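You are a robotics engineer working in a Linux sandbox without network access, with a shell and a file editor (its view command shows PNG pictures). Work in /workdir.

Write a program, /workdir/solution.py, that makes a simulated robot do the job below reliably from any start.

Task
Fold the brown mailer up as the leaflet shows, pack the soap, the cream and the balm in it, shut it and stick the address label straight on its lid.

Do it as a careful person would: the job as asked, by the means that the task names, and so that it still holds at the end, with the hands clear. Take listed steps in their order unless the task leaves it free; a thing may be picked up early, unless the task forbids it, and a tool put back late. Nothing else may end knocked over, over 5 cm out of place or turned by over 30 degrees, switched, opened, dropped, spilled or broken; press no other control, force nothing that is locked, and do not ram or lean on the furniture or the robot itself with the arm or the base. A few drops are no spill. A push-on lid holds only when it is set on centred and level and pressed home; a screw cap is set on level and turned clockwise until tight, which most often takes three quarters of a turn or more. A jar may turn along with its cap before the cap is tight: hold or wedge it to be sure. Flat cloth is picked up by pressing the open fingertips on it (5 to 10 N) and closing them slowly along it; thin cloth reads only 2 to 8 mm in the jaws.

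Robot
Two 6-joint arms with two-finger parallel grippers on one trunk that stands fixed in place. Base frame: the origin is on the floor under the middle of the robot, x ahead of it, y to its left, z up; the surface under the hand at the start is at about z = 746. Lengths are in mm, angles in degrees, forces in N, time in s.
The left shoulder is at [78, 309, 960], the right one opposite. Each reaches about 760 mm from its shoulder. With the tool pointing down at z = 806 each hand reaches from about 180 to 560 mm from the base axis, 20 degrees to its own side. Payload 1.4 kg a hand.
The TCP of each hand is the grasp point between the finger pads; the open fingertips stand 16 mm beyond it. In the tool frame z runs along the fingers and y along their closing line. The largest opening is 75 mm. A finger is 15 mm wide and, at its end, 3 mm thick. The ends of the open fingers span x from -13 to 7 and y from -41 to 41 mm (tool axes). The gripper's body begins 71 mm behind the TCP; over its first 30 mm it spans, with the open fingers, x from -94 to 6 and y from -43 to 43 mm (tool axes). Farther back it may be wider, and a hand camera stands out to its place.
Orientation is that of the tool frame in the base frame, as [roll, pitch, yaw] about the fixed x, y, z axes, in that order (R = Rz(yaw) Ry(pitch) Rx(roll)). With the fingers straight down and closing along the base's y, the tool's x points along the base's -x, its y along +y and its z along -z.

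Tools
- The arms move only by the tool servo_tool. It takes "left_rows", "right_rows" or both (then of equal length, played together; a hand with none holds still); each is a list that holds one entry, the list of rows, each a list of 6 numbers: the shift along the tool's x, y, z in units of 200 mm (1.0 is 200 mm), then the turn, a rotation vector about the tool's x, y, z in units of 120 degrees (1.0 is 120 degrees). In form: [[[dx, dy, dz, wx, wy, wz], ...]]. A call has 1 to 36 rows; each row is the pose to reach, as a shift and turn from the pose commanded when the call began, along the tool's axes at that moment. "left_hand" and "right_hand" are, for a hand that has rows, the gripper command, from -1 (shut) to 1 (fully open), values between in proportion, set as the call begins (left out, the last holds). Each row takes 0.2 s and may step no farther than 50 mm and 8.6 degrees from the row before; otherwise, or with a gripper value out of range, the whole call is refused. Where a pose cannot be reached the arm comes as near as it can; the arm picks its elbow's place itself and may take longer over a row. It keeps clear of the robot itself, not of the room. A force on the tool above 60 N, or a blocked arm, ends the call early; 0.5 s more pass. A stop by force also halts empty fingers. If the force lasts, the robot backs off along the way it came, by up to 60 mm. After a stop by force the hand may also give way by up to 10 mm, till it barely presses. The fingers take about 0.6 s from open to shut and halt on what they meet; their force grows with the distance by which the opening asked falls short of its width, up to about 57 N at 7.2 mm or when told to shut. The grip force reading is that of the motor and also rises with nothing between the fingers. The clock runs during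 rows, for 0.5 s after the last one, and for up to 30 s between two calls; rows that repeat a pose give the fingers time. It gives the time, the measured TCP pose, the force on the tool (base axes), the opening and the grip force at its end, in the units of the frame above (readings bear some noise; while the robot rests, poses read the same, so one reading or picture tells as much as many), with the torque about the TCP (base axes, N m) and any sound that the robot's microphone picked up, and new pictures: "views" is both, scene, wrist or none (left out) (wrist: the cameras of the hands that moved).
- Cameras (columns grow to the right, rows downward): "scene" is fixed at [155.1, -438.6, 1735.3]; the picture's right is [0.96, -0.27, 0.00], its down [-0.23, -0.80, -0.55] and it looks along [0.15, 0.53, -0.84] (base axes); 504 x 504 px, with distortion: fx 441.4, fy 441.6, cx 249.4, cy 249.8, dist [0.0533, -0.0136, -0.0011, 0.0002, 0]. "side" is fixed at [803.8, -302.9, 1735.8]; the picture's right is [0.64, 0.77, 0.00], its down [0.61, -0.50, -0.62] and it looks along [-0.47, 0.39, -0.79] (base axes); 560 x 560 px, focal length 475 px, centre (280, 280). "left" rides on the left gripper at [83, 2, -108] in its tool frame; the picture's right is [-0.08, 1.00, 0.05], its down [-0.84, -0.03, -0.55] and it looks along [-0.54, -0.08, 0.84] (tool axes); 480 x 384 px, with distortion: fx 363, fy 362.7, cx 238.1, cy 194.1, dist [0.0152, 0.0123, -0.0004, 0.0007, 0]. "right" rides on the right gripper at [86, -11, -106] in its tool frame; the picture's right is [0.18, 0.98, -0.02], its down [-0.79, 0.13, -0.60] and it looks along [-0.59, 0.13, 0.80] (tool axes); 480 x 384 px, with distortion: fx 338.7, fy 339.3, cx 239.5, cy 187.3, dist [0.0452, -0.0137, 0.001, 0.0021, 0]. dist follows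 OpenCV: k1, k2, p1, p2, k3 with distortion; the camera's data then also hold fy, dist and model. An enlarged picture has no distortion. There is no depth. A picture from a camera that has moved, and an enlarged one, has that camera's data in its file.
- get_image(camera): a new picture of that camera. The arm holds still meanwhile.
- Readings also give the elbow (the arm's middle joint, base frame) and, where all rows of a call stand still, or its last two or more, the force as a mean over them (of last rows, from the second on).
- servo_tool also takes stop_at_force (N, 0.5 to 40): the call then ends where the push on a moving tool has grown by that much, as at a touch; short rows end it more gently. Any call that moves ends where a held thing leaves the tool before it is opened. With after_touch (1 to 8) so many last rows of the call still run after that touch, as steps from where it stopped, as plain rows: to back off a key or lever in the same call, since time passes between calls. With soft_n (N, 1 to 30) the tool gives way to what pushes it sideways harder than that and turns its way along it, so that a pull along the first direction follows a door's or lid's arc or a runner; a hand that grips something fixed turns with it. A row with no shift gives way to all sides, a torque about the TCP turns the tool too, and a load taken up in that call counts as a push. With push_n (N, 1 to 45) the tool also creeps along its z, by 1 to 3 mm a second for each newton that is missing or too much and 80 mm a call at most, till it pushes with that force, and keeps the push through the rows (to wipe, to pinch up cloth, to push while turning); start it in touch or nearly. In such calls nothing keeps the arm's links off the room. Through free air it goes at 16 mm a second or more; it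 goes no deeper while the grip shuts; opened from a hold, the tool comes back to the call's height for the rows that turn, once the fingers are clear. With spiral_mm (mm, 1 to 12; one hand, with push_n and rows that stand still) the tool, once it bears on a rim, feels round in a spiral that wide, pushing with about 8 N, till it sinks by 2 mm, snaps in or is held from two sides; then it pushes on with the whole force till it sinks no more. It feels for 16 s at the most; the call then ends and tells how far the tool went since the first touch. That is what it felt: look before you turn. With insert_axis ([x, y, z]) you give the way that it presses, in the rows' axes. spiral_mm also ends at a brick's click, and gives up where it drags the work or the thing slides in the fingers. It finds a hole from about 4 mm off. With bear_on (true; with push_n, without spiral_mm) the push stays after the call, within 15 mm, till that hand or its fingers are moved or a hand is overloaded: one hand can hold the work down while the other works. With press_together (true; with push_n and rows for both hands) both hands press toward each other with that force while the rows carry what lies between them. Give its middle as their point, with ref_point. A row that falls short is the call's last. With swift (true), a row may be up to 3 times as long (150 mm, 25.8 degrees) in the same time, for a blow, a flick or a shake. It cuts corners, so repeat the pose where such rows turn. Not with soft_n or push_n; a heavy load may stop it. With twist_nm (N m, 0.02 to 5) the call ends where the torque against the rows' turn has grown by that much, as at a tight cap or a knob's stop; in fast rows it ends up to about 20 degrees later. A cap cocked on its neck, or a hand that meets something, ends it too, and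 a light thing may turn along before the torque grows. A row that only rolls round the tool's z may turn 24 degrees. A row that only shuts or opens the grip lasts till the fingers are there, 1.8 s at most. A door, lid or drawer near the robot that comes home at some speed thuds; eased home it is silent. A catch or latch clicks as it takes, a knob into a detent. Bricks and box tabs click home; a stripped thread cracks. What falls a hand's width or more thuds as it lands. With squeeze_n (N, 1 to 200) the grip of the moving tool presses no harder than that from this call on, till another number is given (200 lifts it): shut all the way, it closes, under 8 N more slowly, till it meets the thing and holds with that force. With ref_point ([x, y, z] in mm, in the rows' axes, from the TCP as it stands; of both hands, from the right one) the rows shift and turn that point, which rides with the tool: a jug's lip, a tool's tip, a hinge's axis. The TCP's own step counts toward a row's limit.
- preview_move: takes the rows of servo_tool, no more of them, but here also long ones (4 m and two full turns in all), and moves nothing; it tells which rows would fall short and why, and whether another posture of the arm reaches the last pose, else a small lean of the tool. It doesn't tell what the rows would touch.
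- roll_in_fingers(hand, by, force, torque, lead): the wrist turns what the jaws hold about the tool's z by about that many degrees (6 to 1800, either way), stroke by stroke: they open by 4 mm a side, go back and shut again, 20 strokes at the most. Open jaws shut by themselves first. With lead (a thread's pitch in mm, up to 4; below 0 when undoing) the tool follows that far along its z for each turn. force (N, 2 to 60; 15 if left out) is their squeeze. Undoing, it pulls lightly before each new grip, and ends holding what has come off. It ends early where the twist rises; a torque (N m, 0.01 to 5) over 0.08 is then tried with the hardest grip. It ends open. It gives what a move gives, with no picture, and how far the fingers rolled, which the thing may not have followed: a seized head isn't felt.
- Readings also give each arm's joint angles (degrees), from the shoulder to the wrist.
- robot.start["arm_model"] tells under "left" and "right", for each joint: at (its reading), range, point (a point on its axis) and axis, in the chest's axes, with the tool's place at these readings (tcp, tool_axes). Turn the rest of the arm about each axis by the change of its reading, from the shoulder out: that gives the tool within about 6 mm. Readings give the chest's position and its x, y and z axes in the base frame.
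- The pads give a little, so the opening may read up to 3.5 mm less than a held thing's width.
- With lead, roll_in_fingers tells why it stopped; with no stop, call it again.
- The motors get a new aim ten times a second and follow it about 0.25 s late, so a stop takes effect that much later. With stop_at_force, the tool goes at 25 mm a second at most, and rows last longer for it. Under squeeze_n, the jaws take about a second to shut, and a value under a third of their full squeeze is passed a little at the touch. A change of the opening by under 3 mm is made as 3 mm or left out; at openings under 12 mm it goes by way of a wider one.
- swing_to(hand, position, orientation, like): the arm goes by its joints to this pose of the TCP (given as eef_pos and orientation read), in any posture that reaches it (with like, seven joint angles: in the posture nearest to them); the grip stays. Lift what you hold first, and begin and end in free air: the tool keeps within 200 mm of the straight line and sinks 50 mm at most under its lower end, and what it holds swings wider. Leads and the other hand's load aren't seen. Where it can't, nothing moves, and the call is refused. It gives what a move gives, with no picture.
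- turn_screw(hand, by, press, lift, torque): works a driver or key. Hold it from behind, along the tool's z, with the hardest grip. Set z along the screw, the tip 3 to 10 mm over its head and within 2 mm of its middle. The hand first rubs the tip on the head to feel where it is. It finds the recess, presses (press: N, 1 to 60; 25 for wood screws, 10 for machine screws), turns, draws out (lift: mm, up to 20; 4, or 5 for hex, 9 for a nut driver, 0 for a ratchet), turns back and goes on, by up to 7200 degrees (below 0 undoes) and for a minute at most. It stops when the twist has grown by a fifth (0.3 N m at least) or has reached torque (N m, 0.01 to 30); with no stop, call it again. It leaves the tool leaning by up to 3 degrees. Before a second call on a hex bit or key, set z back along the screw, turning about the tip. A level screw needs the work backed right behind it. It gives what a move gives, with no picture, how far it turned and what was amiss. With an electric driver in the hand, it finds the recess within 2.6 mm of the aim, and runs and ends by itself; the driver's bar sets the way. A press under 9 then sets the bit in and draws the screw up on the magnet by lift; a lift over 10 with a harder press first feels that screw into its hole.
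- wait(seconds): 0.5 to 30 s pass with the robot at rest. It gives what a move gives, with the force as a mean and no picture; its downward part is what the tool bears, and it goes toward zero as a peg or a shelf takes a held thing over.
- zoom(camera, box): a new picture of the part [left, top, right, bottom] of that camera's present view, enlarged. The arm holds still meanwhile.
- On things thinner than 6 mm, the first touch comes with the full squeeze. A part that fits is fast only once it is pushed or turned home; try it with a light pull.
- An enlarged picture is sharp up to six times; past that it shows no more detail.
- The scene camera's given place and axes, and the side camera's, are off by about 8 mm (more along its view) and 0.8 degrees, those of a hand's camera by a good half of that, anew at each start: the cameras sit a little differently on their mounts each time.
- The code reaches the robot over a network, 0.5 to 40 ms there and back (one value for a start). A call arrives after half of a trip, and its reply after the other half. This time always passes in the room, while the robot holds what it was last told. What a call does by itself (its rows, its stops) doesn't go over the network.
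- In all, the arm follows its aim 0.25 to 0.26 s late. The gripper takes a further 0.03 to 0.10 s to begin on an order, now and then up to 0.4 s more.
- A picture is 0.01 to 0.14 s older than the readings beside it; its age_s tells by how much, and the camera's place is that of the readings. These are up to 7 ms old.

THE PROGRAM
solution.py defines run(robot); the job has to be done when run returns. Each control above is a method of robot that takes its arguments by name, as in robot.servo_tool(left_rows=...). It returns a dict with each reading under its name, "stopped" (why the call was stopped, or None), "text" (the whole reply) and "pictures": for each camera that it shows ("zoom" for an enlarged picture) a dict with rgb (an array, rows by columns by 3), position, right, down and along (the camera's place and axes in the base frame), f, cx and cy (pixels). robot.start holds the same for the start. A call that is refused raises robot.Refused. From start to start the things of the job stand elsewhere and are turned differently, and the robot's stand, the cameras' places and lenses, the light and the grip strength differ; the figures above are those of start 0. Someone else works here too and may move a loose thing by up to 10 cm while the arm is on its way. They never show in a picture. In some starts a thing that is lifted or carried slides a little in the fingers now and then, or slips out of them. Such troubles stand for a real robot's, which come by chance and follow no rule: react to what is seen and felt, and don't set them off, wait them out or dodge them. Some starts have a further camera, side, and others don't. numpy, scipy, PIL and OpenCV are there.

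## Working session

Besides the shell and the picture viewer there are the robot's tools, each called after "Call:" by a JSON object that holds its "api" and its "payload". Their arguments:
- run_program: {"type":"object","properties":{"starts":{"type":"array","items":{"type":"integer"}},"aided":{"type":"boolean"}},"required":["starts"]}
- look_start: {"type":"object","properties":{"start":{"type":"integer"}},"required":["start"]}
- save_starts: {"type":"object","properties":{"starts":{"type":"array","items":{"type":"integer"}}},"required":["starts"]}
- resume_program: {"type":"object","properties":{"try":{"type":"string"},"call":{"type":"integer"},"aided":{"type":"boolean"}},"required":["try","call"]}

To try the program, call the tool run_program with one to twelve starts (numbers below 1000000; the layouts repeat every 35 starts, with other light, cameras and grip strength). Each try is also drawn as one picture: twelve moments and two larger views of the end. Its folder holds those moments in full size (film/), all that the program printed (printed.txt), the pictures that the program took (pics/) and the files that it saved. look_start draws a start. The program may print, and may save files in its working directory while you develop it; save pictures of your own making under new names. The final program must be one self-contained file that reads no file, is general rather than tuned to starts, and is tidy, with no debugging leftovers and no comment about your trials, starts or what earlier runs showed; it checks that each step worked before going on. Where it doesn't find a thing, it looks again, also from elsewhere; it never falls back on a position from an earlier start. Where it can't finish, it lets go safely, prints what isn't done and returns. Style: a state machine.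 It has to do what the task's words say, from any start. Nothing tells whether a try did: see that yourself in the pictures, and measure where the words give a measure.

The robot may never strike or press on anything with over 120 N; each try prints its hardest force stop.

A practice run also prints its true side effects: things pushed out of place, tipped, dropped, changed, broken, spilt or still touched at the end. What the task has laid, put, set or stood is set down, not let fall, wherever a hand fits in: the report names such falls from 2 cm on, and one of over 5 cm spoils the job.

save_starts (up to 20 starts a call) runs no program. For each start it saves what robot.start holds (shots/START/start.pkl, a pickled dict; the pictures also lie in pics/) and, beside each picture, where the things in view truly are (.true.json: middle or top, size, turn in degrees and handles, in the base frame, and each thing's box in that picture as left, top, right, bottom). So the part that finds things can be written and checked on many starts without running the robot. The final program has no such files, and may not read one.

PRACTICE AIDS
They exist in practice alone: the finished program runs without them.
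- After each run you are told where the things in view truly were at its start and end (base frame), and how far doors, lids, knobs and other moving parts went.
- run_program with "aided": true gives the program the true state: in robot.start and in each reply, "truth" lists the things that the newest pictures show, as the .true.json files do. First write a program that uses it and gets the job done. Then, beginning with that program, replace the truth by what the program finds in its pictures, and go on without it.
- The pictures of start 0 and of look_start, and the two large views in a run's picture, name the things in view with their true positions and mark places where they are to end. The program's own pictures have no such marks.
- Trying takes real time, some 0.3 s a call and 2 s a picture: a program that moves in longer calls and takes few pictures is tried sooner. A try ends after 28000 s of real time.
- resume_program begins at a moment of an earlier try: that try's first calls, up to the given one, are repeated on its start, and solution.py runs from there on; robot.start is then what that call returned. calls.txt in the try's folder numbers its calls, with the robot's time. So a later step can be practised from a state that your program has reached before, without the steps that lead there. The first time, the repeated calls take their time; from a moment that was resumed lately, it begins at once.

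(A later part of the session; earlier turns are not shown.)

```bash
cd /workdir/tools && cat > t14.py <<'E'
from scan import *
for xyz in ((371,-33,0),(415,0,16),(380,-40,8),(415,80,24)):
    job=fresh(); job.place=placed(*xyz); print(xyz)
    for r in (40,60,80):
        row=[]
        for b in range(-20,61,10):
            ps=[job.tipping(a)@fork(job.flap_rim('left',28,0,r),1,THICK,90,b,depth=24) for a in (0,20,40,65)]
            row.append(''.join('%d'%(s*10) if s<1 else '#' for s in job.strain('left',ps,{},THICK,(),False)))
        print(r,*row)
    for b in (0,20,40):
        print(b,[why(job,'left',job.tipping(a)@fork(job.flap_rim('left',28,0,50),1,THICK,90,b,depth=24),{})[:62] for a in (0,65)])
E
OMP_NUM_THREADS=1 python3 t14.py
```

```text
(371, -33, 0)
40 009# 000# 000# 0006 1002 #000 #500 ##00 ##20
60 009# 006# 003# 000# 000# #00# #001 ##00 ##00
80 00## 00## 00## 000# 100# #009 #100 ##00 ##00
0 ['q[  4  40 104  32  50   5] margin 48 plate 111 table 46 mate 5', 'q[  9  11 178 -77  58   5] margin -3 plate -12 table 38 mate 4']
20 ['q[  5  59  74  68  51 -10] margin 20 plate 155 table 39 mate 5', 'q[ 12  -9 161 -18  61  -6] margin 14 plate -9 table 85 mate 47']
40 ['q[  8  87  27 109  55 -22] margin -21 plate 203 table 16 mate ', 'q[ 15   0 142  14  66 -12] margin 33 plate 17 table 93 mate 46']
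(415, 0, 16)
40 02## 00## 009# 003# 000# 100# #00# #400 ##00
60 00## 00## 00## 008# 000# 000# #004 #100 ##00
80 00## 00## 00## 000# 000# 5009 #000 #500 ##00
0 ['q[ -3  32 120  17  51  17] margin 49 plate 80 table 46 mate 51', 'q[ 21  16 185 -92  85  15] margin -10 plate -27 table 38 mate ']
20 ['q[-2 49 94 52 48  1] margin 36 plate 120 table 39 mate 516 lef', 'q[ 18 -17 168 -23  77  10] margin 7 plate -40 table 85 mate 46']
40 ['q[  0  70  64  86  50 -14] margin 2 plate 165 table 16 mate 51', 'q[ 17  -7 149   8  74   4] margin 26 plate 6 table 93 mate 467']
(380, -40, 8)
40 01## 00## 007# 000# 000# 300# #00# #600 ##00
60 00## 00## 00## 00## 000# 100# #004 #300 ##00
80 00## 00## 00## 002# 000# 7009 #000 #600 ##00
0 ['q[  4  34 117  19  51  15] margin 49 plate 82 table 46 mate 50', 'q[ 25  15 184 -90  80  14] margin -9 plate -27 table 38 mate 4']
20 ['q[ 5 51 90 54 48 -1] margin 34 plate 124 table 39 mate 514 lef', 'q[ 22 -15 167 -23  74   8] margin 8 plate -40 table 85 mate 44']
40 ['q[  7  72  58  90  50 -15] margin -2 plate 171 table 16 mate 5', 'q[ 22  -6 147   8  73   2] margin 28 plate 6 table 93 mate 445']
(415, 80, 24)
40 0### 0### 0### 02## 00## 106# #00# #203 ##00
60 0### 0### 00## 00## 002# 000# 7004 #000 #700
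80 04## 00## 00## 003# 000# 0009 9000 #000 #800
0 ['q[-17  28 126  19  51   9] margin 49 plate 47 table 46 mate 52', 'q[  1 -32 193 -52  73  11] margin -18 plate -43 table 38 mate ']
20 ['q[-16  45 103  52  50  -6] margin 36 plate 83 table 39 mate 52', 'q[  0 -34 175  -9  70   4] margin 0 plate -40 table 85 mate 50']
40 ['q[-13  63  77  81  53 -19] margin 7 plate 125 table 16 mate 52', 'q[  2 -18 156  13  71  -2] margin 19 plate 6 table 93 mate 492']
```

```bash
cd /workdir && python3 - <<'E'
s=open('src/h_walls.py').read()
old=s[s.index('        roll, lean = self.choose(\n            hand, [(abs(r - 60)'):s.index('        self.hold("right", -2, -45, 24)')]
new='''        roll, lean, swing = self.choose(
            hand, [(r / 200 + abs(b - 20) / 100 - a / 25, (r, b, a))
                   for r in range(40, 91, 10) for b in range(0, 56, 5) for a in (55, 60, 65)],
            [(lambda r, b, a, k=k: self.tipping(k * a) @ grasp(r if k else 40, b), {}, THICK) for k in (0, 0.01, 0.5, 1)],
            mate=False)
'''
s=s.replace(old,new).replace('hand, swing = "left", 65','hand = "left"')
open('src/h_walls.py','w').write(s)
E
cd tools; time OMP_NUM_THREADS=1 python3 scan.py a "(380,415,450)" "(-100,-40,0,40,80)" "(0,8,16,24)"; OMP_NUM_THREADS=1 python3 one.py a415,0,16 a415,40,20 a450,80,24 a415,-40,8 | grep -A1 "==\|tip_up" | grep -v "^#\|^--"
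```

```text
a yaw 0 y (-100, -40, 0, 40, 80)
  380 0709 2709 0809 0X   0X  
  415 0709 1809 0X   0X   2X  
  450 0709 0909 0X   0X   0X  
a yaw 8 y (-100, -40, 0, 40, 80)
  380 3507 3708 4708 5708 8809
  415 2706 1708 1708 3719 3X  
  450 0727 1729 0729 0#2# 0X  
a yaw 16 y (-100, -40, 0, 40, 80)
  380 5506 5506 5506 1707 3708
  415 1526 1517 1507 3728 5728
  450 1527 3727 2738 0728 4729
a yaw 24 y (-100, -40, 0, 40, 80)
  380 5524 4525 4526 4526 5526
  415 5525 5526 5526 5536 1627
  450 3526 3526 3526 1537 1728
== a415,0,16
choose left (70, 30, 55) [0.1 0.1 0. 0.1]
== a415,40,20
choose left (70, 30, 55) [0.1 0. 0. 0.1]
== a450,80,24
choose left (80, 25, 55) [0. 0. 0. 0.]
== a415,-40,8
choose left (40, 20, 65) [0. 0. 0. 0.1]
real	1m26.242s
user	2m41.325s
sys	0m3.703s
```

```bash
cd /workdir
cat tools/show.py tools/dev.py; python3 - <<'E'
import pickle
L=pickle.load(open('/workdir/runs/065_start36/log.pkl','rb'))
print([(e['n'],list(e['reply']['pictures'])) for e in L if e['reply'].get('pictures')])
E
```

```text
"""show.py [run] [-c cols] [-s scale] [-n from to] [-k cams]: contact sheet of a run's pictures"""
import sys,glob,pickle,cv2,numpy as np,argparse
sys.path.insert(0,'/workdir/tools')
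from sheet import sheet
p=argparse.ArgumentParser(); p.add_argument('run',nargs='?'); p.add_argument('-c',type=int,default=3); p.add_argument('-s',type=int,default=420); p.add_argument('-n',type=int,nargs=2,default=(0,99999)); p.add_argument('-i',type=int,nargs='*'); p.add_argument('-k',default='')
a=p.parse_args()
run=sorted(glob.glob('/workdir/runs/'+(a.run or '')+'*'))[-1]
ims=[]
for e in pickle.load(open(run+'/log.pkl','rb')):
    for c,pic in e['reply'].get('pictures',{}).items():
        if a.n[0]<=e['n']<=a.n[1] and (not a.k or c in a.k) and (not a.i or e['n'] in a.i):
            im=pic['rgb']; k=a.s/im.shape[1]; im=cv2.resize((255*np.clip(im/np.percentile(im,99.5),0,1)**.75).astype(np.uint8),None,fx=k,fy=k,interpolation=cv2.INTER_AREA if k<1 else cv2.INTER_CUBIC)
            cv2.putText(im,'%d %s'%(e['n'],c),(4,16),0,.5,(0,255,255),1); ims.append(im)
print(run,len(ims)); ims=ims or [__import__('numpy').zeros((20,20,3),'uint8')]; sheet(ims,min(a.c,len(ims)),'/workdir/view/a.png')
import sys; sys.path[:0]=['/workdir/src','/workdir/tools']
import pickle,glob,json,time
from sheet import sheet
from PIL import Image
from b_card import *
np.set_printoptions(precision=2,suppress=True,linewidth=200)
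def readpose(r,h): return frame(Rotation.from_euler('xyz',r[h+'_orientation'],degrees=True).as_matrix(),r[h+'_eef_pos'])
def truth_frame(r):
    m=[t for t in r['truth'] if t['name']=='brown mailer'][0]
    return placed(m['centre'][0],m['centre'][1],m['yaw']+90,m['centre'][2]-1.5)
def overlay(view,pose,angles,s=2,spread=1.5,only=None):
    im=cv2.resize(view.rgb,None,fx=s,fy=s,interpolation=cv2.INTER_CUBIC)
    index,lift,across,found,w=match_edges(view,pose,angles,spread,only)
    P,_,F=cut_edges(angles); px=view.project(P[index]+lift[:,None]*F[index],pose)
    for p,f,ww,a in zip(px,found,w,across):
        ok=ww>.1 and abs((p-f)@a)<1.2
        cv2.circle(im,tuple(int(round(v*16)) for v in (p+.5)*s-.5),20,(0,255,0) if ok else (255,0,0),-1,cv2.LINE_AA,4)
    return im
[(2, ['scene']), (3, ['zoom']), (4, ['side']), (5, ['zoom']), (7, ['left']), (9, ['left']), (11, ['left']), (13, ['left']), (15, ['left']), (17, ['left']), (19, ['left']), (21, ['left']), (23, ['left']), (25, ['left']), (27, ['left']), (29, ['left']), (31, ['left']), (33, ['left']), (35, ['left']), (37, ['left']), (39, ['left']), (42, ['right']), (44, ['right']), (46, ['right']), (48, ['right']), (50, ['right']), (52, ['right']), (54, ['right']), (56, ['right']), (58, ['right']), (60, ['right']), (62, ['right']), (64, ['right']), (66, ['right']), (68, ['right']), (70, ['right']), (72, ['right']), (74, ['right']), (76, ['scene']), (77, ['zoom']), (78, ['zoom']), (79, ['side']), (80, ['zoom']), (81, ['zoom'])]
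```

```bash
cd /workdir && cat > tools/t15.py <<'E'
from dev import *
ims=[]
for n in (36,48,57,67):
    L=pickle.load(open(f'/workdir/runs/065_start{n}/log.pkl','rb'))
    for h,ks in (('left',(-4,-1)),('right',(-4,-1))):
        P=[e['reply']['pictures'][h]['rgb'] for e in L if h in e['reply'].get('pictures',{})]
        ims+=[cv2.resize(P[k],(360,288),interpolation=cv2.INTER_AREA) for k in ks]
sheet(ims,4,'/workdir/view/a.png')
E
cd tools; python3 t15.py
```

```text
(no output)
```

View /workdir/view/a.png

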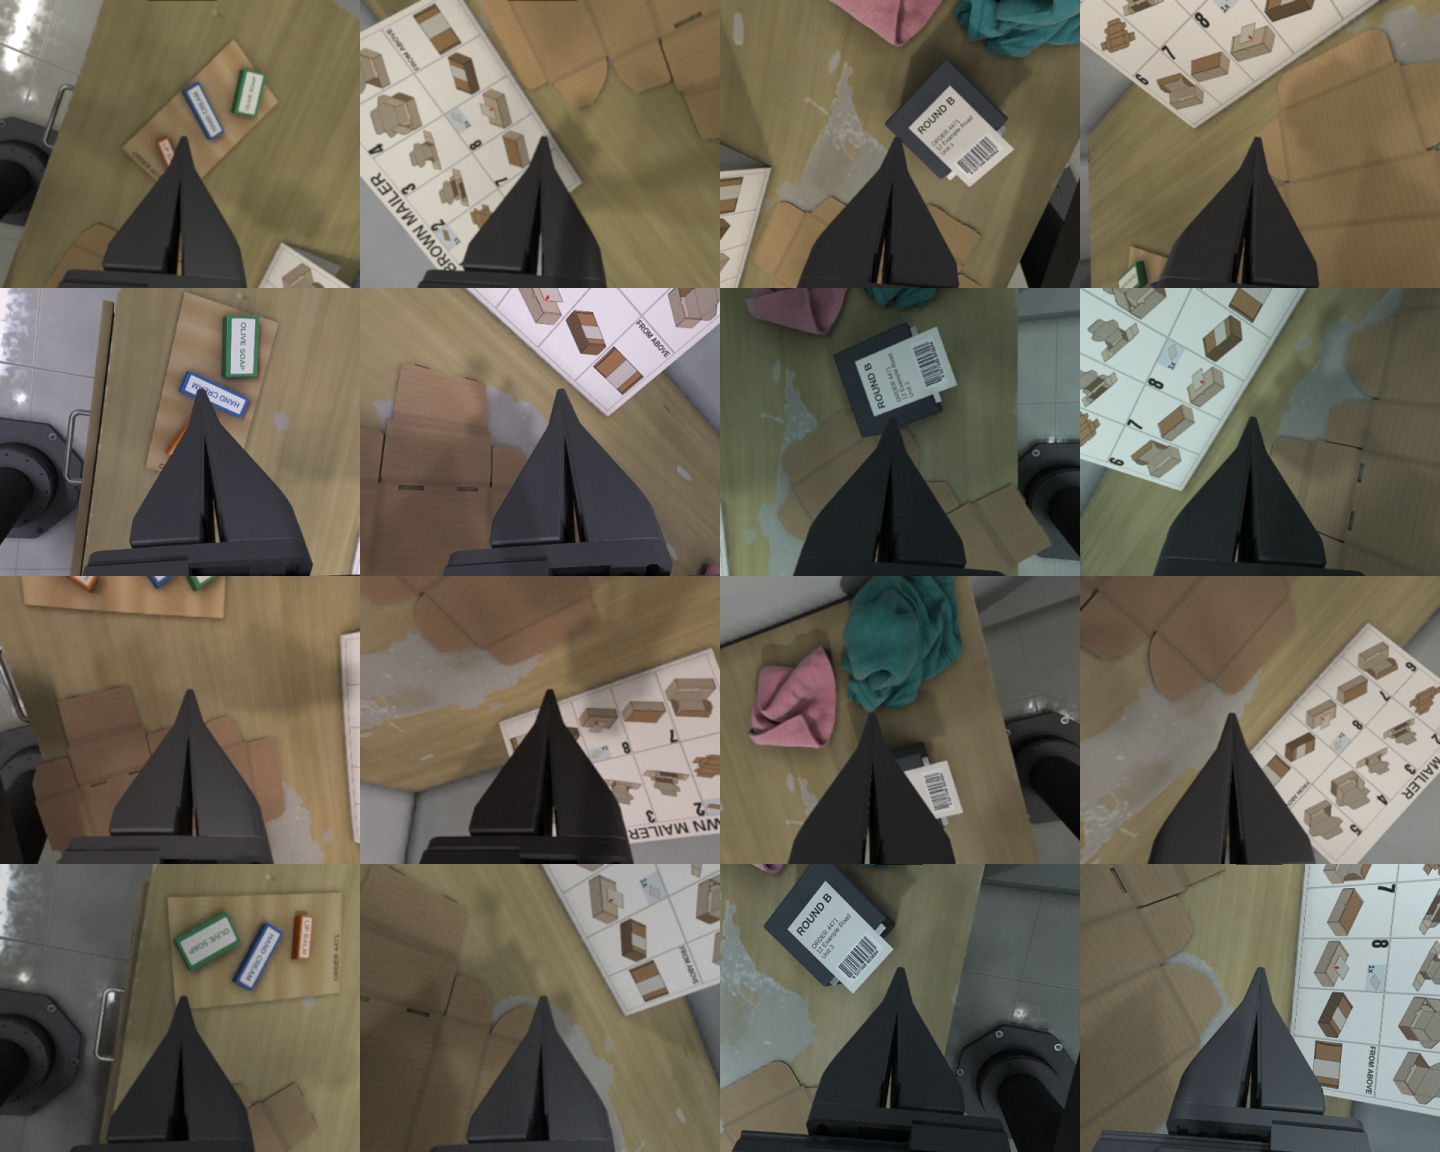

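```bash
cd /workdir && cat tools/ctx.py; cat > tools/data.py <<'E'
"""offline access to logged pictures with the program's own classes"""
import sys,pickle,os,glob,numpy as np,json,time
sys.path.insert(0,'/workdir/tools')
from sheet import sheet
src='\n'.join(l for f in sorted(glob.glob('/workdir/src/[a-z]_*.py')) for l in open(f).read().split('\n') if not l.endswith('# DEV'))
open('/tmp/all.py','w').write(src); G={'__name__':'sol','CHECKPOINT':''}; exec(compile(src,'/tmp/all.py','exec'),G)
globals().update({k:v for k,v in G.items() if k!='__name__'}); thaw=G['_thaw']
def load(run): return pickle.load(open(glob.glob(f'/workdir/runs/{run}')[0]+'/log.pkl','rb'))
def job_of(run,k=0,cls='Labeller'):
    f=sorted(glob.glob(f'/workdir/runs/{run}/ck_*.pkl'),key=lambda f:int(f.split('_')[-1][:-4]))[k]
    c=G.get('Job',G[cls]); job=c.__new__(c); job.__dict__.update(thaw(pickle.load(open(f,'rb'))[1])); job.arms=job.rig.arms; return job
def view_of(job,e):
    for h,a in job.arms.items(): a.q,a.slack,a.opening=e['q'][h]
    (c,p),=e['reply']['pictures'].items()
    if c in HANDS: return c,job.arms[c].view(p)
    v=View(p); c=min(e['fixed'],key=lambda k:np.linalg.norm(e['fixed'][k][:2,3]-v.pose[:2,3])); v.pose=job.rig.fixed[c].pose; return c,v
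def pics(L): return [e for e in L if e['reply'].get('pictures')]
def all_truth(L):
    T={}
    for e in L:
        for t in e['reply'].get('truth',[]): T.setdefault(t['name'],t)
    return T
def work_from_true(job,T):
    m=T['brown mailer']; return job.place@inv(placed(*m['centre'][:2],m['yaw']+90,m['centre'][2]-1.5))
E
cat > tools/t15.py <<'E'
from data import *
np.set_printoptions(precision=2)
for n in (36,48,57,67):
    run=f'065_start{n}'; L=load(run); job=job_of(run); T=all_truth(L); Wk=work_from_true(job,T)
    if n==36: print({k:v for k,v in T.items() if 'mailer ' not in k and 'drawer' not in k})
    V=[view_of(job,e) for e in pics(L)]
    for h in HANDS:
        vs=[v for c,v in V if c==h]
        def col(pts,vs):
            out=[]
            for v in vs:
                px=v.project(pts,v.pose); ok=sample(v.free,px)>.99
                if ok.sum()>len(pts)/5: out.append(np.median(sample(v.layers,px)[ok],0))
            return np.array(out)
        g=plan_grid((-100,-80),(220,80),10,3).reshape(-1,3); c=col(apply(job.place,g),vs[:-4]); tint=np.median(c,0); print(n,h,'tint',tint,c.std(0))
        for name in (('soap','cream','balm','order board') if h=='left' else ('address label','label feeder')):
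            t=T[name]; P=Wk@placed(*t['centre'][:2],t['yaw'],t['centre'][2]); a,b,z=np.array(t['size'])/2
            ring=[(k*(a-2),s*(b-2),z) for k in np.linspace(-1,1,15) for s in (1,-1)]+[(s*(a-2),k*(b-2),z) for k in np.linspace(-1,1,15) for s in (1,-1)]
            print('   ',name,*(col(apply(P,ring),vs[-4:-1]).reshape(-1,3)-tint))
E
cd tools; python3 t15.py
```

```text
"""ctx(ck) -> namespace of the dev build and a revived job (no robot)"""
import sys,glob,pickle,zlib,base64
def ctx(ck,cls='Mover',extra=''):
    s='\n'.join(l for f in sorted(glob.glob('/workdir/src/[a-z]_*.py')) for l in open(f).read().split('\n') if not l.endswith('# DEV'))
    g={'__name__':'sol'}; exec(compile(s+'\n'+extra,'all.py','exec'),g); open('/tmp/all.py','w').write(s)
    g['CHECKPOINT']=base64.b64encode(zlib.compress(open('/workdir/runs/'+ck,'rb').read()))
    return g,g['revive'](g[cls],None)
{'brown mailer': {'name': 'brown mailer', 'centre': [385.0, 10.0, 761.0], 'size': [196.0, 113.0, 3.0], 'yaw': -110.0, 'tilt': 0, 'foot_top_z': [760.0, 763.0]}, 'soap': {'name': 'soap', 'centre': [546.0, 473.0, 775.0], 'size': [78.0, 45.0, 17.0], 'yaw': 94.0, 'tilt': 0, 'foot_top_z': [766.0, 783.0]}, 'cream': {'name': 'cream', 'centre': [470.0, 420.0, 776.0], 'size': [101.0, 31.0, 19.0], 'yaw': 135.0, 'tilt': 0, 'foot_top_z': [766.0, 785.0]}, 'balm': {'name': 'balm', 'centre': [429.0, 330.0, 774.0], 'size': [66.0, 21.0, 17.0], 'yaw': -53.0, 'tilt': 0, 'foot_top_z': [766.0, 783.0]}, 'address label': {'name': 'address label', 'centre': [335.0, -360.0, 835.0], 'size': [76.0, 114.0, 0.0], 'yaw': -123.0, 'tilt': 0, 'foot_top_z': [834.0, 836.0]}, 'teal t-shirt': {'name': 'teal t-shirt', 'centre': [269.0, -564.0, 797.0], 'corners': [[381.0, -523.0, 765.0], [190.0, -509.0, 764.0], [157.0, -621.0, 765.0],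 [281.0, -644.0, 768.0]], 'top_z': 884.0, 'own_corners': [[259.0, -642.0, 761.0], [257.0, -568.0, 761.0], [368.0, -526.0, 761.0], [181.0, -607.0, 761.0]], 'lies_open': 0.19, 'neck': [292.0, -482.0, 765.0]}, 'label feeder': {'name': 'label feeder', 'centre': [356.0, -374.0, 797.0], 'size': [120.0, 118.0, 75.0], 'yaw': -123.0, 'tilt': 0, 'foot_top_z': [760.0, 835.0]}, 'order board': {'name': 'order board', 'centre': [483.0, 401.0, 763.0], 'size': [149.0, 275.0, 6.0], 'yaw': -32.0, 'tilt': 0, 'foot_top_z': [760.0, 766.0]}, 'washcloth': {'name': 'washcloth', 'centre': [481.0, -550.0, 781.0], 'corners': [[561.0, -511.0, 776.0], [445.0, -464.0, 771.0], [380.0, -608.0, 763.0], [490.0, -620.0, 776.0]], 'top_z': 822.0, 'own_corners': [[465.0, -596.0, 763.0], [546.0, -518.0, 763.0], [449.0, -526.0, 799.0], [380.0, -608.0, 763.0]], 'lies_open': 0.28}}
36 left tint [4.65 0.18 0.34] [0.05 0.   0.  ]
    soap [-0.01 -0.38  0.02] [-0.06 -0.34  0.02] [-0.09 -0.51  0.04]
    cream [-0.13 -0.37 -0.6 ] [-0.04 -0.29 -0.48] [-0.31 -0.39 -0.63]
    balm [-0.09  0.33  0.23] [-0.08  0.21  0.06] [ 0.01  0.17 -0.04]
    order board [ 0.04 -0.04 -0.03] [-0.01 -0.05 -0.01] [-0.01 -0.04 -0.03]
36 right tint [4.6  0.17 0.34] [0.06 0.   0.  ]
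    address label [ 0.39 -0.15 -0.29] [ 0.32 -0.15 -0.3 ] [ 0.46 -0.15 -0.29]
    label feeder [-0.21 -0.15 -0.23] [-0.16 -0.11 -0.11] [-0.19 -0.15 -0.28]
48 left tint [4.62 0.21 0.17] [0.07 0.   0.  ]
    soap [ 0.01 -0.63  0.08] [-0.03 -0.46  0.08] [-0.01 -0.64  0.1 ]
    cream [-0.1  -0.43 -0.53] [-0.08 -0.56 -0.65] [-0.11 -0.65 -0.7 ]
    balm [0.21 0.24 0.32] [0.16 0.29 0.38]
    order board [ 0.22 -0.06  0.03] [ 0.12 -0.06  0.05] [ 0.17 -0.04  0.04]
48 right tint [4.49 0.04 0.22] [0.07 0.   0.  ]
    address label [ 0.55 -0.15 -0.21] [ 0.51 -0.15 -0.21] [ 0.47 -0.15 -0.21]
    label feeder [-0.45 -0.14 -0.14] [-0.53 -0.15 -0.17] [-0.58 -0.16 -0.25]
57 left tint [4.48 0.24 0.23] [0.06 0.   0.  ]
    soap [ 0.01 -0.5   0.14]
    cream
    balm [-0.1   0.35  0.38]
    order board [ 0.39 -0.04  0.05] [ 0.35 -0.03  0.05]
57 right tint [4.43 0.17 0.23] [0.06 0.   0.  ]
    address label [ 0.24 -0.09 -0.01] [ 0.65 -0.16 -0.19]
    label feeder [ 0.27 -0.16 -0.22] [-0.05 -0.16 -0.22]
67 left tint [4.52 0.13 0.25] [0.1 0.  0. ]
    soap [-0.14 -0.67  0.08] [-0.08 -0.67  0.08] [-0.06 -0.68  0.09]
    cream [-0.17 -0.34 -0.59] [-0.13 -0.41 -0.67] [-0.04 -0.35 -0.6 ]
    balm [0.26 0.25 0.21] [0.32 0.25 0.19]
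    order board [ 0.31 -0.03  0.03] [ 0.19 -0.04  0.01] [ 0.38 -0.04  0.02]
67 right tint [4.5  0.07 0.21] [0.1 0.  0. ]
    address label [ 0.66 -0.16 -0.24] [ 0.57 -0.16 -0.23] [ 0.65 -0.16 -0.24]
    label feeder [ 0.18 -0.09 -0.05] [ 0.03 -0.16 -0.26] [ 0.07 -0.08 -0.05]
```

```bash
cd /workdir/tools && cat t13.py && python3 t13.py 22 16 20 7 9 21 24 19 8
```

```text
from layouts import *
import sys
ims=[]
for n in map(int,sys.argv[1:]):
    T=things(n); s=pickle.load(open(f'/workdir/shots/{n}/start.pkl','rb')); z=T['brown mailer']['centre'][2]-2
    c='side' if 'side' in s['pictures'] else 'scene'
    v=View(s['pictures'][c]); X,Y=np.meshgrid(np.arange(900,50,-3.),np.arange(700,-700,-3.),indexing='ij')
    im=sample(v.rgb,v.project(np.dstack([X,Y,0*X+z]),v.pose)); im=(255*np.clip(im/np.percentile(im,99.5),0,1)**.75).astype(np.uint8)
    for x in (200,300,400): cv2.line(im,(0,(900-x)//3),(30,(900-x)//3),(255,0,0)); cv2.line(im,(228,(900-x)//3),(238,(900-x)//3),(255,0,0))
    cv2.putText(im,'%d %s'%(n,c),(3,14),0,.5,(0,255,255),1); ims.append(im)
sheet(ims,3,'/workdir/view/a.png')
```

View /workdir/view/a.png

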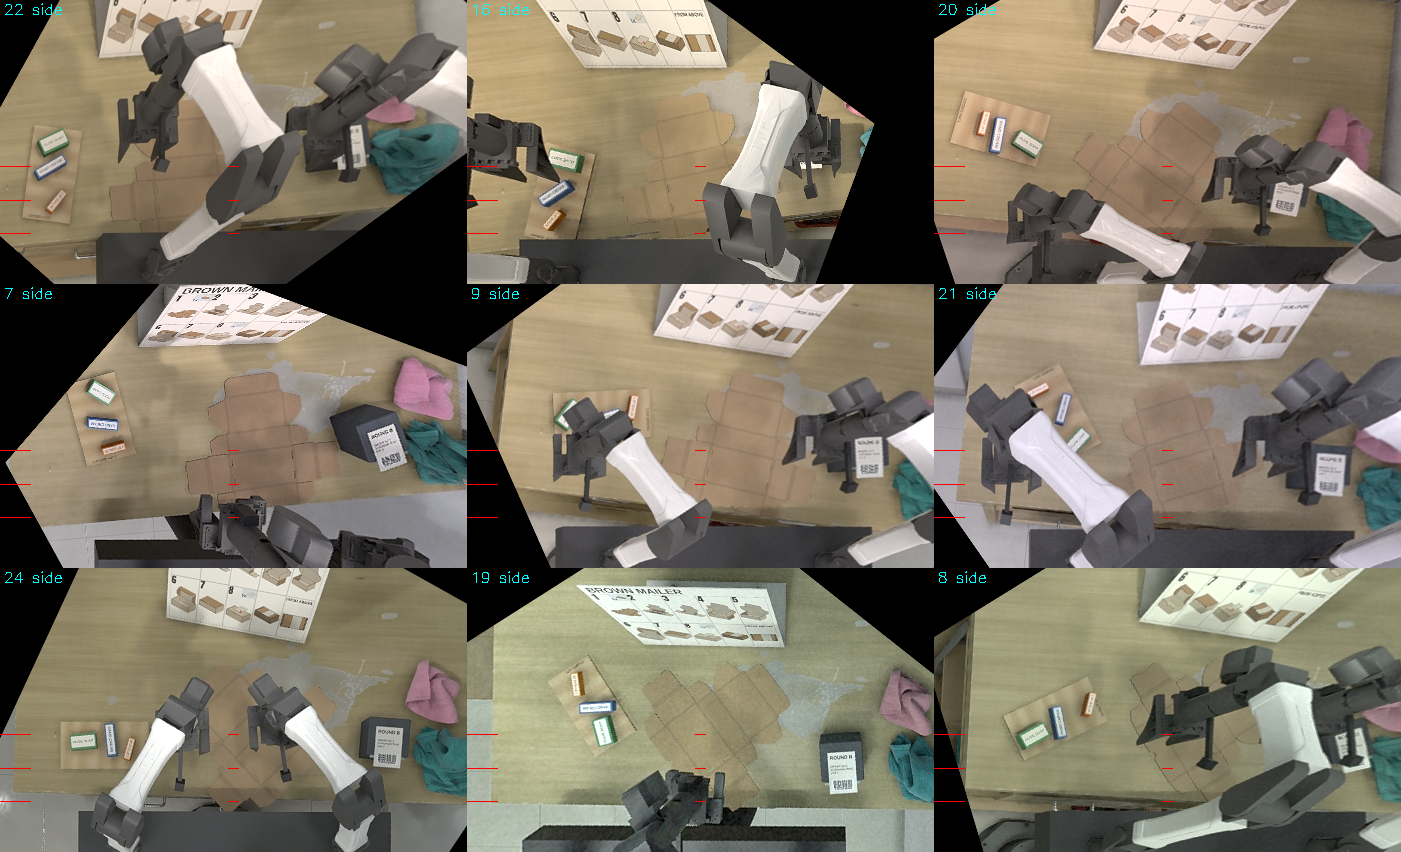

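```bash
cd /workdir && cat > src/g_sight.py <<'E'
from f_moves import *  # DEV


# ---------------------------------------------------------------- finding things
# Colours are taken relative to the blank's brown, which cancels each camera's cast.

BOARD, CARTON_HEIGHT, FEEDER_HEIGHT = 6.0, 18.5, 75.0
CARTONS = {"cream": vec(97, 30), "balm": vec(70, 22), "soap": vec(82, 48)}
LABEL = vec(57, 38, 0)
CORNERS = np.array([(x, y, z) for x in (1, -1) for y in (1, -1) for z in (1, -1)], float)


def corners(block):
    return apply(block.place, CORNERS * block.half)


def coloured(view, tint, name):
    """The pixels that have this thing's colour."""
    light, red, yellow = np.moveaxis(cv2.GaussianBlur(view.layers, (0, 0), 0.7) - tint, -1, 0)
    mask = {"soap": (red < -0.35) & (yellow > -0.18), "cream": (yellow < -0.42) & (red < -0.22),
            "balm": red > 0.13, "paper": (light > 0.25) & (yellow < -0.1) & (np.abs(red + 0.16) < 0.1)}[name]
    return (mask & (view.free > 0.99)).astype(np.uint8)


def patches(mask, link):
    """Convex outlines of the largest patches in a mask; gaps up to link pixels are bridged."""
    count, labels = cv2.connectedComponents(cv2.dilate(mask, np.ones((link, link))))
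    sizes = np.bincount(labels[mask > 0], minlength=count)
    return [cv2.convexHull(np.argwhere((labels == i) & (mask > 0))[:, ::-1].astype(np.float32))[:, 0]
            for i in np.argsort(-sizes)[:3] if sizes[i] > 60]


def fit_carton(view, tint, name):
    """The carton whose outline matches a patch of its colour, if one shows whole."""
    clear = cv2.erode(view.free, np.ones((5, 5)), borderValue=0)
    ways = np.array([polar(1, a) for a in range(0, 360, 10)]).T

    def carton(x):
        return Block(placed(*x[:3], BOARD + CARTON_HEIGHT / 2), vec(*x[3:], CARTON_HEIGHT) / 2)

    for hull in patches(coloured(view, tint, name), 9):
        if sample(clear, hull).min() < 0.99:
            continue
        flat = view.on_plane(hull, view.pose, BOARD + CARTON_HEIGHT / 2)
        middle, size, yaw = cv2.minAreaRect(flat[:, :2].astype(np.float32))
        reach = (hull @ ways).max(0) + 0.5
        fit = least_squares(lambda x: (view.project(corners(carton(x)), view.pose) @ ways).max(0) - reach,
                            np.r_[middle, yaw + 90 * (size[1] > size[0]), CARTONS[name]], loss="soft_l1", max_nfev=30)
        if (np.abs(fit.x[3:] - CARTONS[name]) < 3 + 0.15 * CARTONS[name]).all() and fit.fun.std() < 2:
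            return carton(fit.x)
    return None


def label_rim():
    """Points along the label's edges and their outward normals, in the label's frame."""
    parts = [(LABEL * (n + k * np.cross(EZ, n)), n) for n in (EX, -EX, EY, -EY) for k in np.linspace(-0.85, 0.85, 18)]
    return map(np.array, zip(*parts))


def fit_label(view, tint, height):
    """The label's place, if it shows lying at about this height."""
    paper = coloured(view, tint, "paper")
    points, normals = label_rim()
    for hull in patches(cv2.morphologyEx(paper, cv2.MORPH_OPEN, np.ones((3, 3))), 3):
        middle, size, yaw = cv2.minAreaRect(view.on_plane(hull, view.pose, height)[:, :2].astype(np.float32))
        if np.abs(np.sort(size) - 2 * LABEL[1::-1] - 4).max() > 20:
            continue
        place = placed(*middle, wrap(yaw + 90 * (size[1] > size[0]), 180), height)

        def measure(x, spread):
            px, outside = (view.project(apply(place @ placed(*x), p), view.pose) for p in (points, points + normals))
            across = unit(outside - px)
            offsets, values, free = profiles(view, px, across, np.ceil(2.5 * spread + 3))
            white = np.exp(values[..., 0] - tint[0]) - 2 * values[..., 2]
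            fall = -ndimage.gaussian_filter1d(white, 1.5, axis=1, order=1) * ndimage.minimum_filter1d(free, 9, axis=1)
            offset, strength = peaks(offsets, fall / 0.06, spread)
            found = px + offset[:, None] * across
            return (lambda y: ((view.project(apply(place @ placed(*y), points), view.pose) - found) * across).sum(1),
                    np.clip(strength - 0.4, 0, 1))

        x, _, misfit, weight = refine(np.zeros(4), (20, 20, 15, 2), measure, (10, 7, 5, 3, 2, 1.5))
        if ((np.abs(misfit) < 2) & (weight > 0)).mean() > 0.65:
            return Block(place @ placed(*x), LABEL)
    return None


def fit_leaflet(view, tint, beyond):
    """A block for the leaflet's stand: its foot is the near edge of a large white patch."""
    for hull in patches(cv2.morphologyEx(coloured(view, tint, "paper"), cv2.MORPH_OPEN, np.ones((5, 5))), 9)[:1]:
        rim = np.vstack([np.linspace(a, b, 2 + int(np.linalg.norm(b - a) / 3)) for a, b in zip(hull, np.roll(hull, 1, 0))])
        rim = view.on_plane(rim[view.rays(rim, view.pose)[:, 2] < -0.2], view.pose, 0)
        if cv2.contourArea(hull) < 8000 or not len(rim) or rim[:, 0].min() < beyond:
            continue
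        turned = {yaw: rim @ rot(EZ, yaw) for yaw in range(-24, 25)}
        feet = {yaw: p[p[:, 0] < p[:, 0].min() + 5] for yaw, p in turned.items()}
        yaw = max(feet, key=lambda k: np.ptp(feet[k][:, 1]))
        if np.ptp(feet[yaw][:, 1]) > 150:
            return Block(placed(0, 0, yaw) @ frame(p=feet[yaw].mean(0) + 98 * EX), vec(100, 300, 220))
    return None


class Looker(Mover):
    """Finds things with the hands' cameras, from one viewpoint after another."""

    def views(self, hand, spots):
        """Pictures of each (point, way toward the camera, distance) that the hand can look at."""
        for point, way, distance in spots:
            try:
                self.go(hand, self.lookout(hand, vec(*point), vec(*way), distance), 0)
            except Failure:
                continue
            yield self.rig.picture(hand)

    def beside(self, side):
        """Spots that cover the table on one side of the mailer."""
        x, y = self.place[:2, 3]
        return [(((x + 420) / 2 + dx, y / 2 + SIGN[side] * dy, 0), (-0.15 - dx / 400, 0, 1), 420)
                for dx, dy in ((0, 390), (90, 330), (-80, 470), (80, 500), (-80, 300), (0, 560), (150, 420), (0, 250))]

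    def around(self, block, distance):
        """Spots for a close look at a thing, and for wider ones in case it has been moved."""
        middle = block.place[:3, 3]
        return [(middle + (dx, dy, 0), (-0.15, -dy / 300, 1), k * distance)
                for dx, dy, k in ((0, 0, 1), (0, 0, 1.6), (50, 60, 1.6), (-50, -60, 1.6))]

    def find_cartons(self, names, spots):
        missing = set(names)
        for view in self.views("left", spots):
            for name in set(CARTONS) - set(self.packed):
                carton = fit_carton(view, self.arms["left"].tint, name)
                if carton:
                    self.obstacles[name] = carton
                    missing.discard(name)
                    check(self, name, carton)  # TRACE
            if not missing:
                return
        raise Failure(f"the {' and the '.join(sorted(missing))} cannot be found")

    def find_label(self, spots):
        for view in self.views("right", spots):
            label = fit_label(view, self.arms["right"].tint, FEEDER_HEIGHT)
            if label:
                self.label = label
                self.obstacles["feeder"] = Block(label.place @ frame(p=(28, 0, -40)), vec(58, 60, 37))
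                self.obstacles["right"] = Block(placed(400, label.place[1, 3] - 430, 0), vec(400, 300, 85))
                check(self, "address label", label)  # TRACE
                return
        raise Failure("the label cannot be found")

    def find_leaflet(self, hand):
        rear = apply(self.place, cut_edges({})[0])[:, 0].max()
        spots = [((max(rear, 620) + dx, self.place[1, 3] / 2 + dy, 0), (-1, 0.3 * SIGN[hand], 1.3), 480)
                 for dx, dy in ((70, 0), (130, 0), (80, -120), (80, 120))]
        for view in self.views(hand, spots):
            leaflet = fit_leaflet(view, self.arms[hand].tint, rear - 90)
            if leaflet:
                self.obstacles["leaflet"] = leaflet
                note("leaflet", apply(leaflet.place, (-100, 0, 0)), heading_of(leaflet.place), "rear", rear)  # TRACE
                return
        raise Failure("the leaflet cannot be found")

    def look(self, hand=None):
        true_look(self, hand)  # TRACE
E
python3 - <<'E'
import re
def sub(f,a,b,n=1):
    s=open(f).read(); assert a in s,(f,a); open(f,'w').write(s.replace(a,b) if n==0 else s.replace(a,b,n))
open('/workdir/tools/ed.py','w').write('''def sub(f,a,b,n=1):
    f=f if '/' in f else '/workdir/src/'+f+'.py'
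    s=open(f).read(); assert a in s,(f,a); open(f,'w').write(s.replace(a,b) if n==0 else s.replace(a,b,n))
def between(f,a,b,new):
    f=f if '/' in f else '/workdir/src/'+f+'.py'
    s=open(f).read(); i=s.index(a); j=s.index(b,i) if b else len(s); open(f,'w').write(s[:i]+new+s[j:])
''')
import sys; sys.path.insert(0,'/workdir/tools')
from ed import *
s=open('src/i_sides.py').read(); blk=s[s.index('def polar'):s.index('def on_flap')]
sub('i_sides',blk,''); sub('a_kin','def blend(',blk+'def blend(')
sub('h_walls','from f_moves','from g_sight'); sub('h_walls','WallFolder(Mover)','WallFolder(Looker)')
sub('c_rig','self.sights, self.outline, self.load = [], None, []','self.sights, self.outline, self.tint, self.load = [], None, None, []')
sub('e_survey','        self.holds = {}\n','        self.holds, self.grasp = {}, None\n        self.packed, self.label = [], None\n')
sub('e_survey','''        note("calibrated"''','''        card = apply(self.place, plan_grid((-100, -80), (220, 80), 10, THICK))
        pixels = [(view, view.project(card, view.pose)) for view in views]
        arm.tint = np.median(np.vstack([sample(v.layers, px)[sample(v.free, px) > 0.99] for v, px in pixels]), 0)
        note("calibrated"''')
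E
cat > tools/t15.py <<'E'
from data import *
ims=[]
for n in (36,48,57,67):
    run=f'065_start{n}'; L=load(run); job=job_of(run); T=all_truth(L); Wk=work_from_true(job,T)
    V=[view_of(job,e) for e in pics(L)]
    for h in HANDS:
        vs=[v for c,v in V if c==h]
        card = apply(job.place, plan_grid((-100, -80), (220, 80), 10, THICK)); pixels = [(view, view.project(card, view.pose)) for view in vs[:-4]]
        tint = np.median(np.vstack([sample(v.layers, px)[sample(v.free, px) > 0.99] for v, px in pixels]), 0)
        for name in (CARTONS if h=='left' else ('address label',)):
            t=T[name]; P=Wk@placed(*t['centre'][:2],t['yaw']+90*(h=='right'),t['centre'][2]); out=[]
            for v in vs[-4:-1]:
                b=fit_carton(v,tint,name) if h=='left' else fit_label(v,tint,75)
                out.append(None if b is None else np.r_[(b.place-P)[:3,3],wrap(heading_of(b.place)-heading_of(P),180),(2*b.half-t['size'])[:2]*(h=='left')])
            print(n,name,*out)
        rear=apply(job.place, cut_edges({})[0])[:, 0].max(); v=vs[-1]; b=fit_leaflet(v,tint,rear-90); im=v.rgb.copy(); im[coloured(v,tint,'paper')>0,2]=255
        print('  leaflet',b and (apply(b.place,(-100,0,0)),heading_of(b.place)),rear)
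        if b: cv2.polylines(im,[v.project(apply(b.place,[(-100,y,0) for y in range(-300,301,20)]),v.pose).astype(np.int32)],False,(255,0,0),2)
        ims.append(cv2.resize(im,(320,256)))
sheet(ims,4,'/workdir/view/a.png')
E
cd tools; python3 t15.py
```

```text
36 cream [ 1.  -1.4 -1.2 -1.3 -1.4 -4.5] [ 1.1 -3.6 -1.2 -1.6 -3.6 -2.6] [ 1.9 -1.2 -1.2 -0.8 -1.8 -2.6]
36 balm None None [ 0.9 -0.4  0.8  0.8 -1.7  0.4]
36 soap [ 0.5 -2.2 -0.2 -0.6 -2.6 -5. ] [ 0.2 -4.6 -0.2 -0.5 -2.7 -5.6] [ 0.9 -1.8 -0.2  0.2 -2.7 -4.4]
  leaflet (array([675.2, -79.5,   0. ]), -13.0) 672.871780626065
36 address label [-3.3 -1.2 -0.3 -0.7  0.  -0. ] [-3.1 -0.3  0.5 -0.5  0.  -0. ] [-2.7 -0.7 -0.1 -0.7  0.  -0. ]
  leaflet (array([678.2, -10.5,   0. ]), -16.0) 672.871780626065
48 cream [-2.5  0.3  0.8 -0.2 -2.5 -1.3] [-2.9  1.4  0.8 -0.2 -2.9 -1.2] None
48 balm None None [-2.4  1.1  0.8  0.1  0.5 -0.2]
48 soap [-2.1  0.8  0.8 -0.3 -0.2 -2.3] None None
  leaflet (array([795. , -81.3,   0. ]), 0.0) 688.1363948246812
48 address label [-0.2  1.   0.1  0.5  0.  -0. ] [-0.3  1.9  0.8  0.6  0.  -0. ] [ 0.9  1.8 -0.7  0.5  0.  -0. ]
  leaflet (array([798.3, -41.4,   0. ]), 0.0) 688.1363948246812
57 cream None None None
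57 balm None None None
57 soap None None None
  leaflet (array([727.7, 305.7,   0. ]), 3.0000000000000004) 595.3618490073932
57 address label None None None
  leaflet (array([731.7, 251.1,   0. ]), 4.0) 595.3618490073932
67 cream [ 3.4  1.5  0.8  0.7 -1.7 -4.6] None [ 2.3  1.4  0.8  0.1 -1.2 -4.1]
67 balm [ 2.8  1.1 -0.2  0.6 -0.1 -1.8] None [ 1.8  1.  -0.2  0.7 -0.4 -1.5]
67 soap [ 2.3  1.3 -0.2  0.2 -3.2 -1.4] [ 1.9  0.8 -0.2  0.2 -3.4 -1.8] [ 1.6  0.9 -0.2  0.6 -2.2 -1.3]
  leaflet (array([865.5,  -2.2,   0. ]), 4.0) 720.4829905775264
67 address label [-3.2  1.6 -2.8  0.1  0.  -0. ] [-3.2  1.2 -2.2 -0.3  0.  -0. ] [-2.7  1.4 -2.8 -0.1  0.  -0. ]
  leaflet (array([855.7,  75.8,   0. ]), 4.0) 720.4829905775264
```

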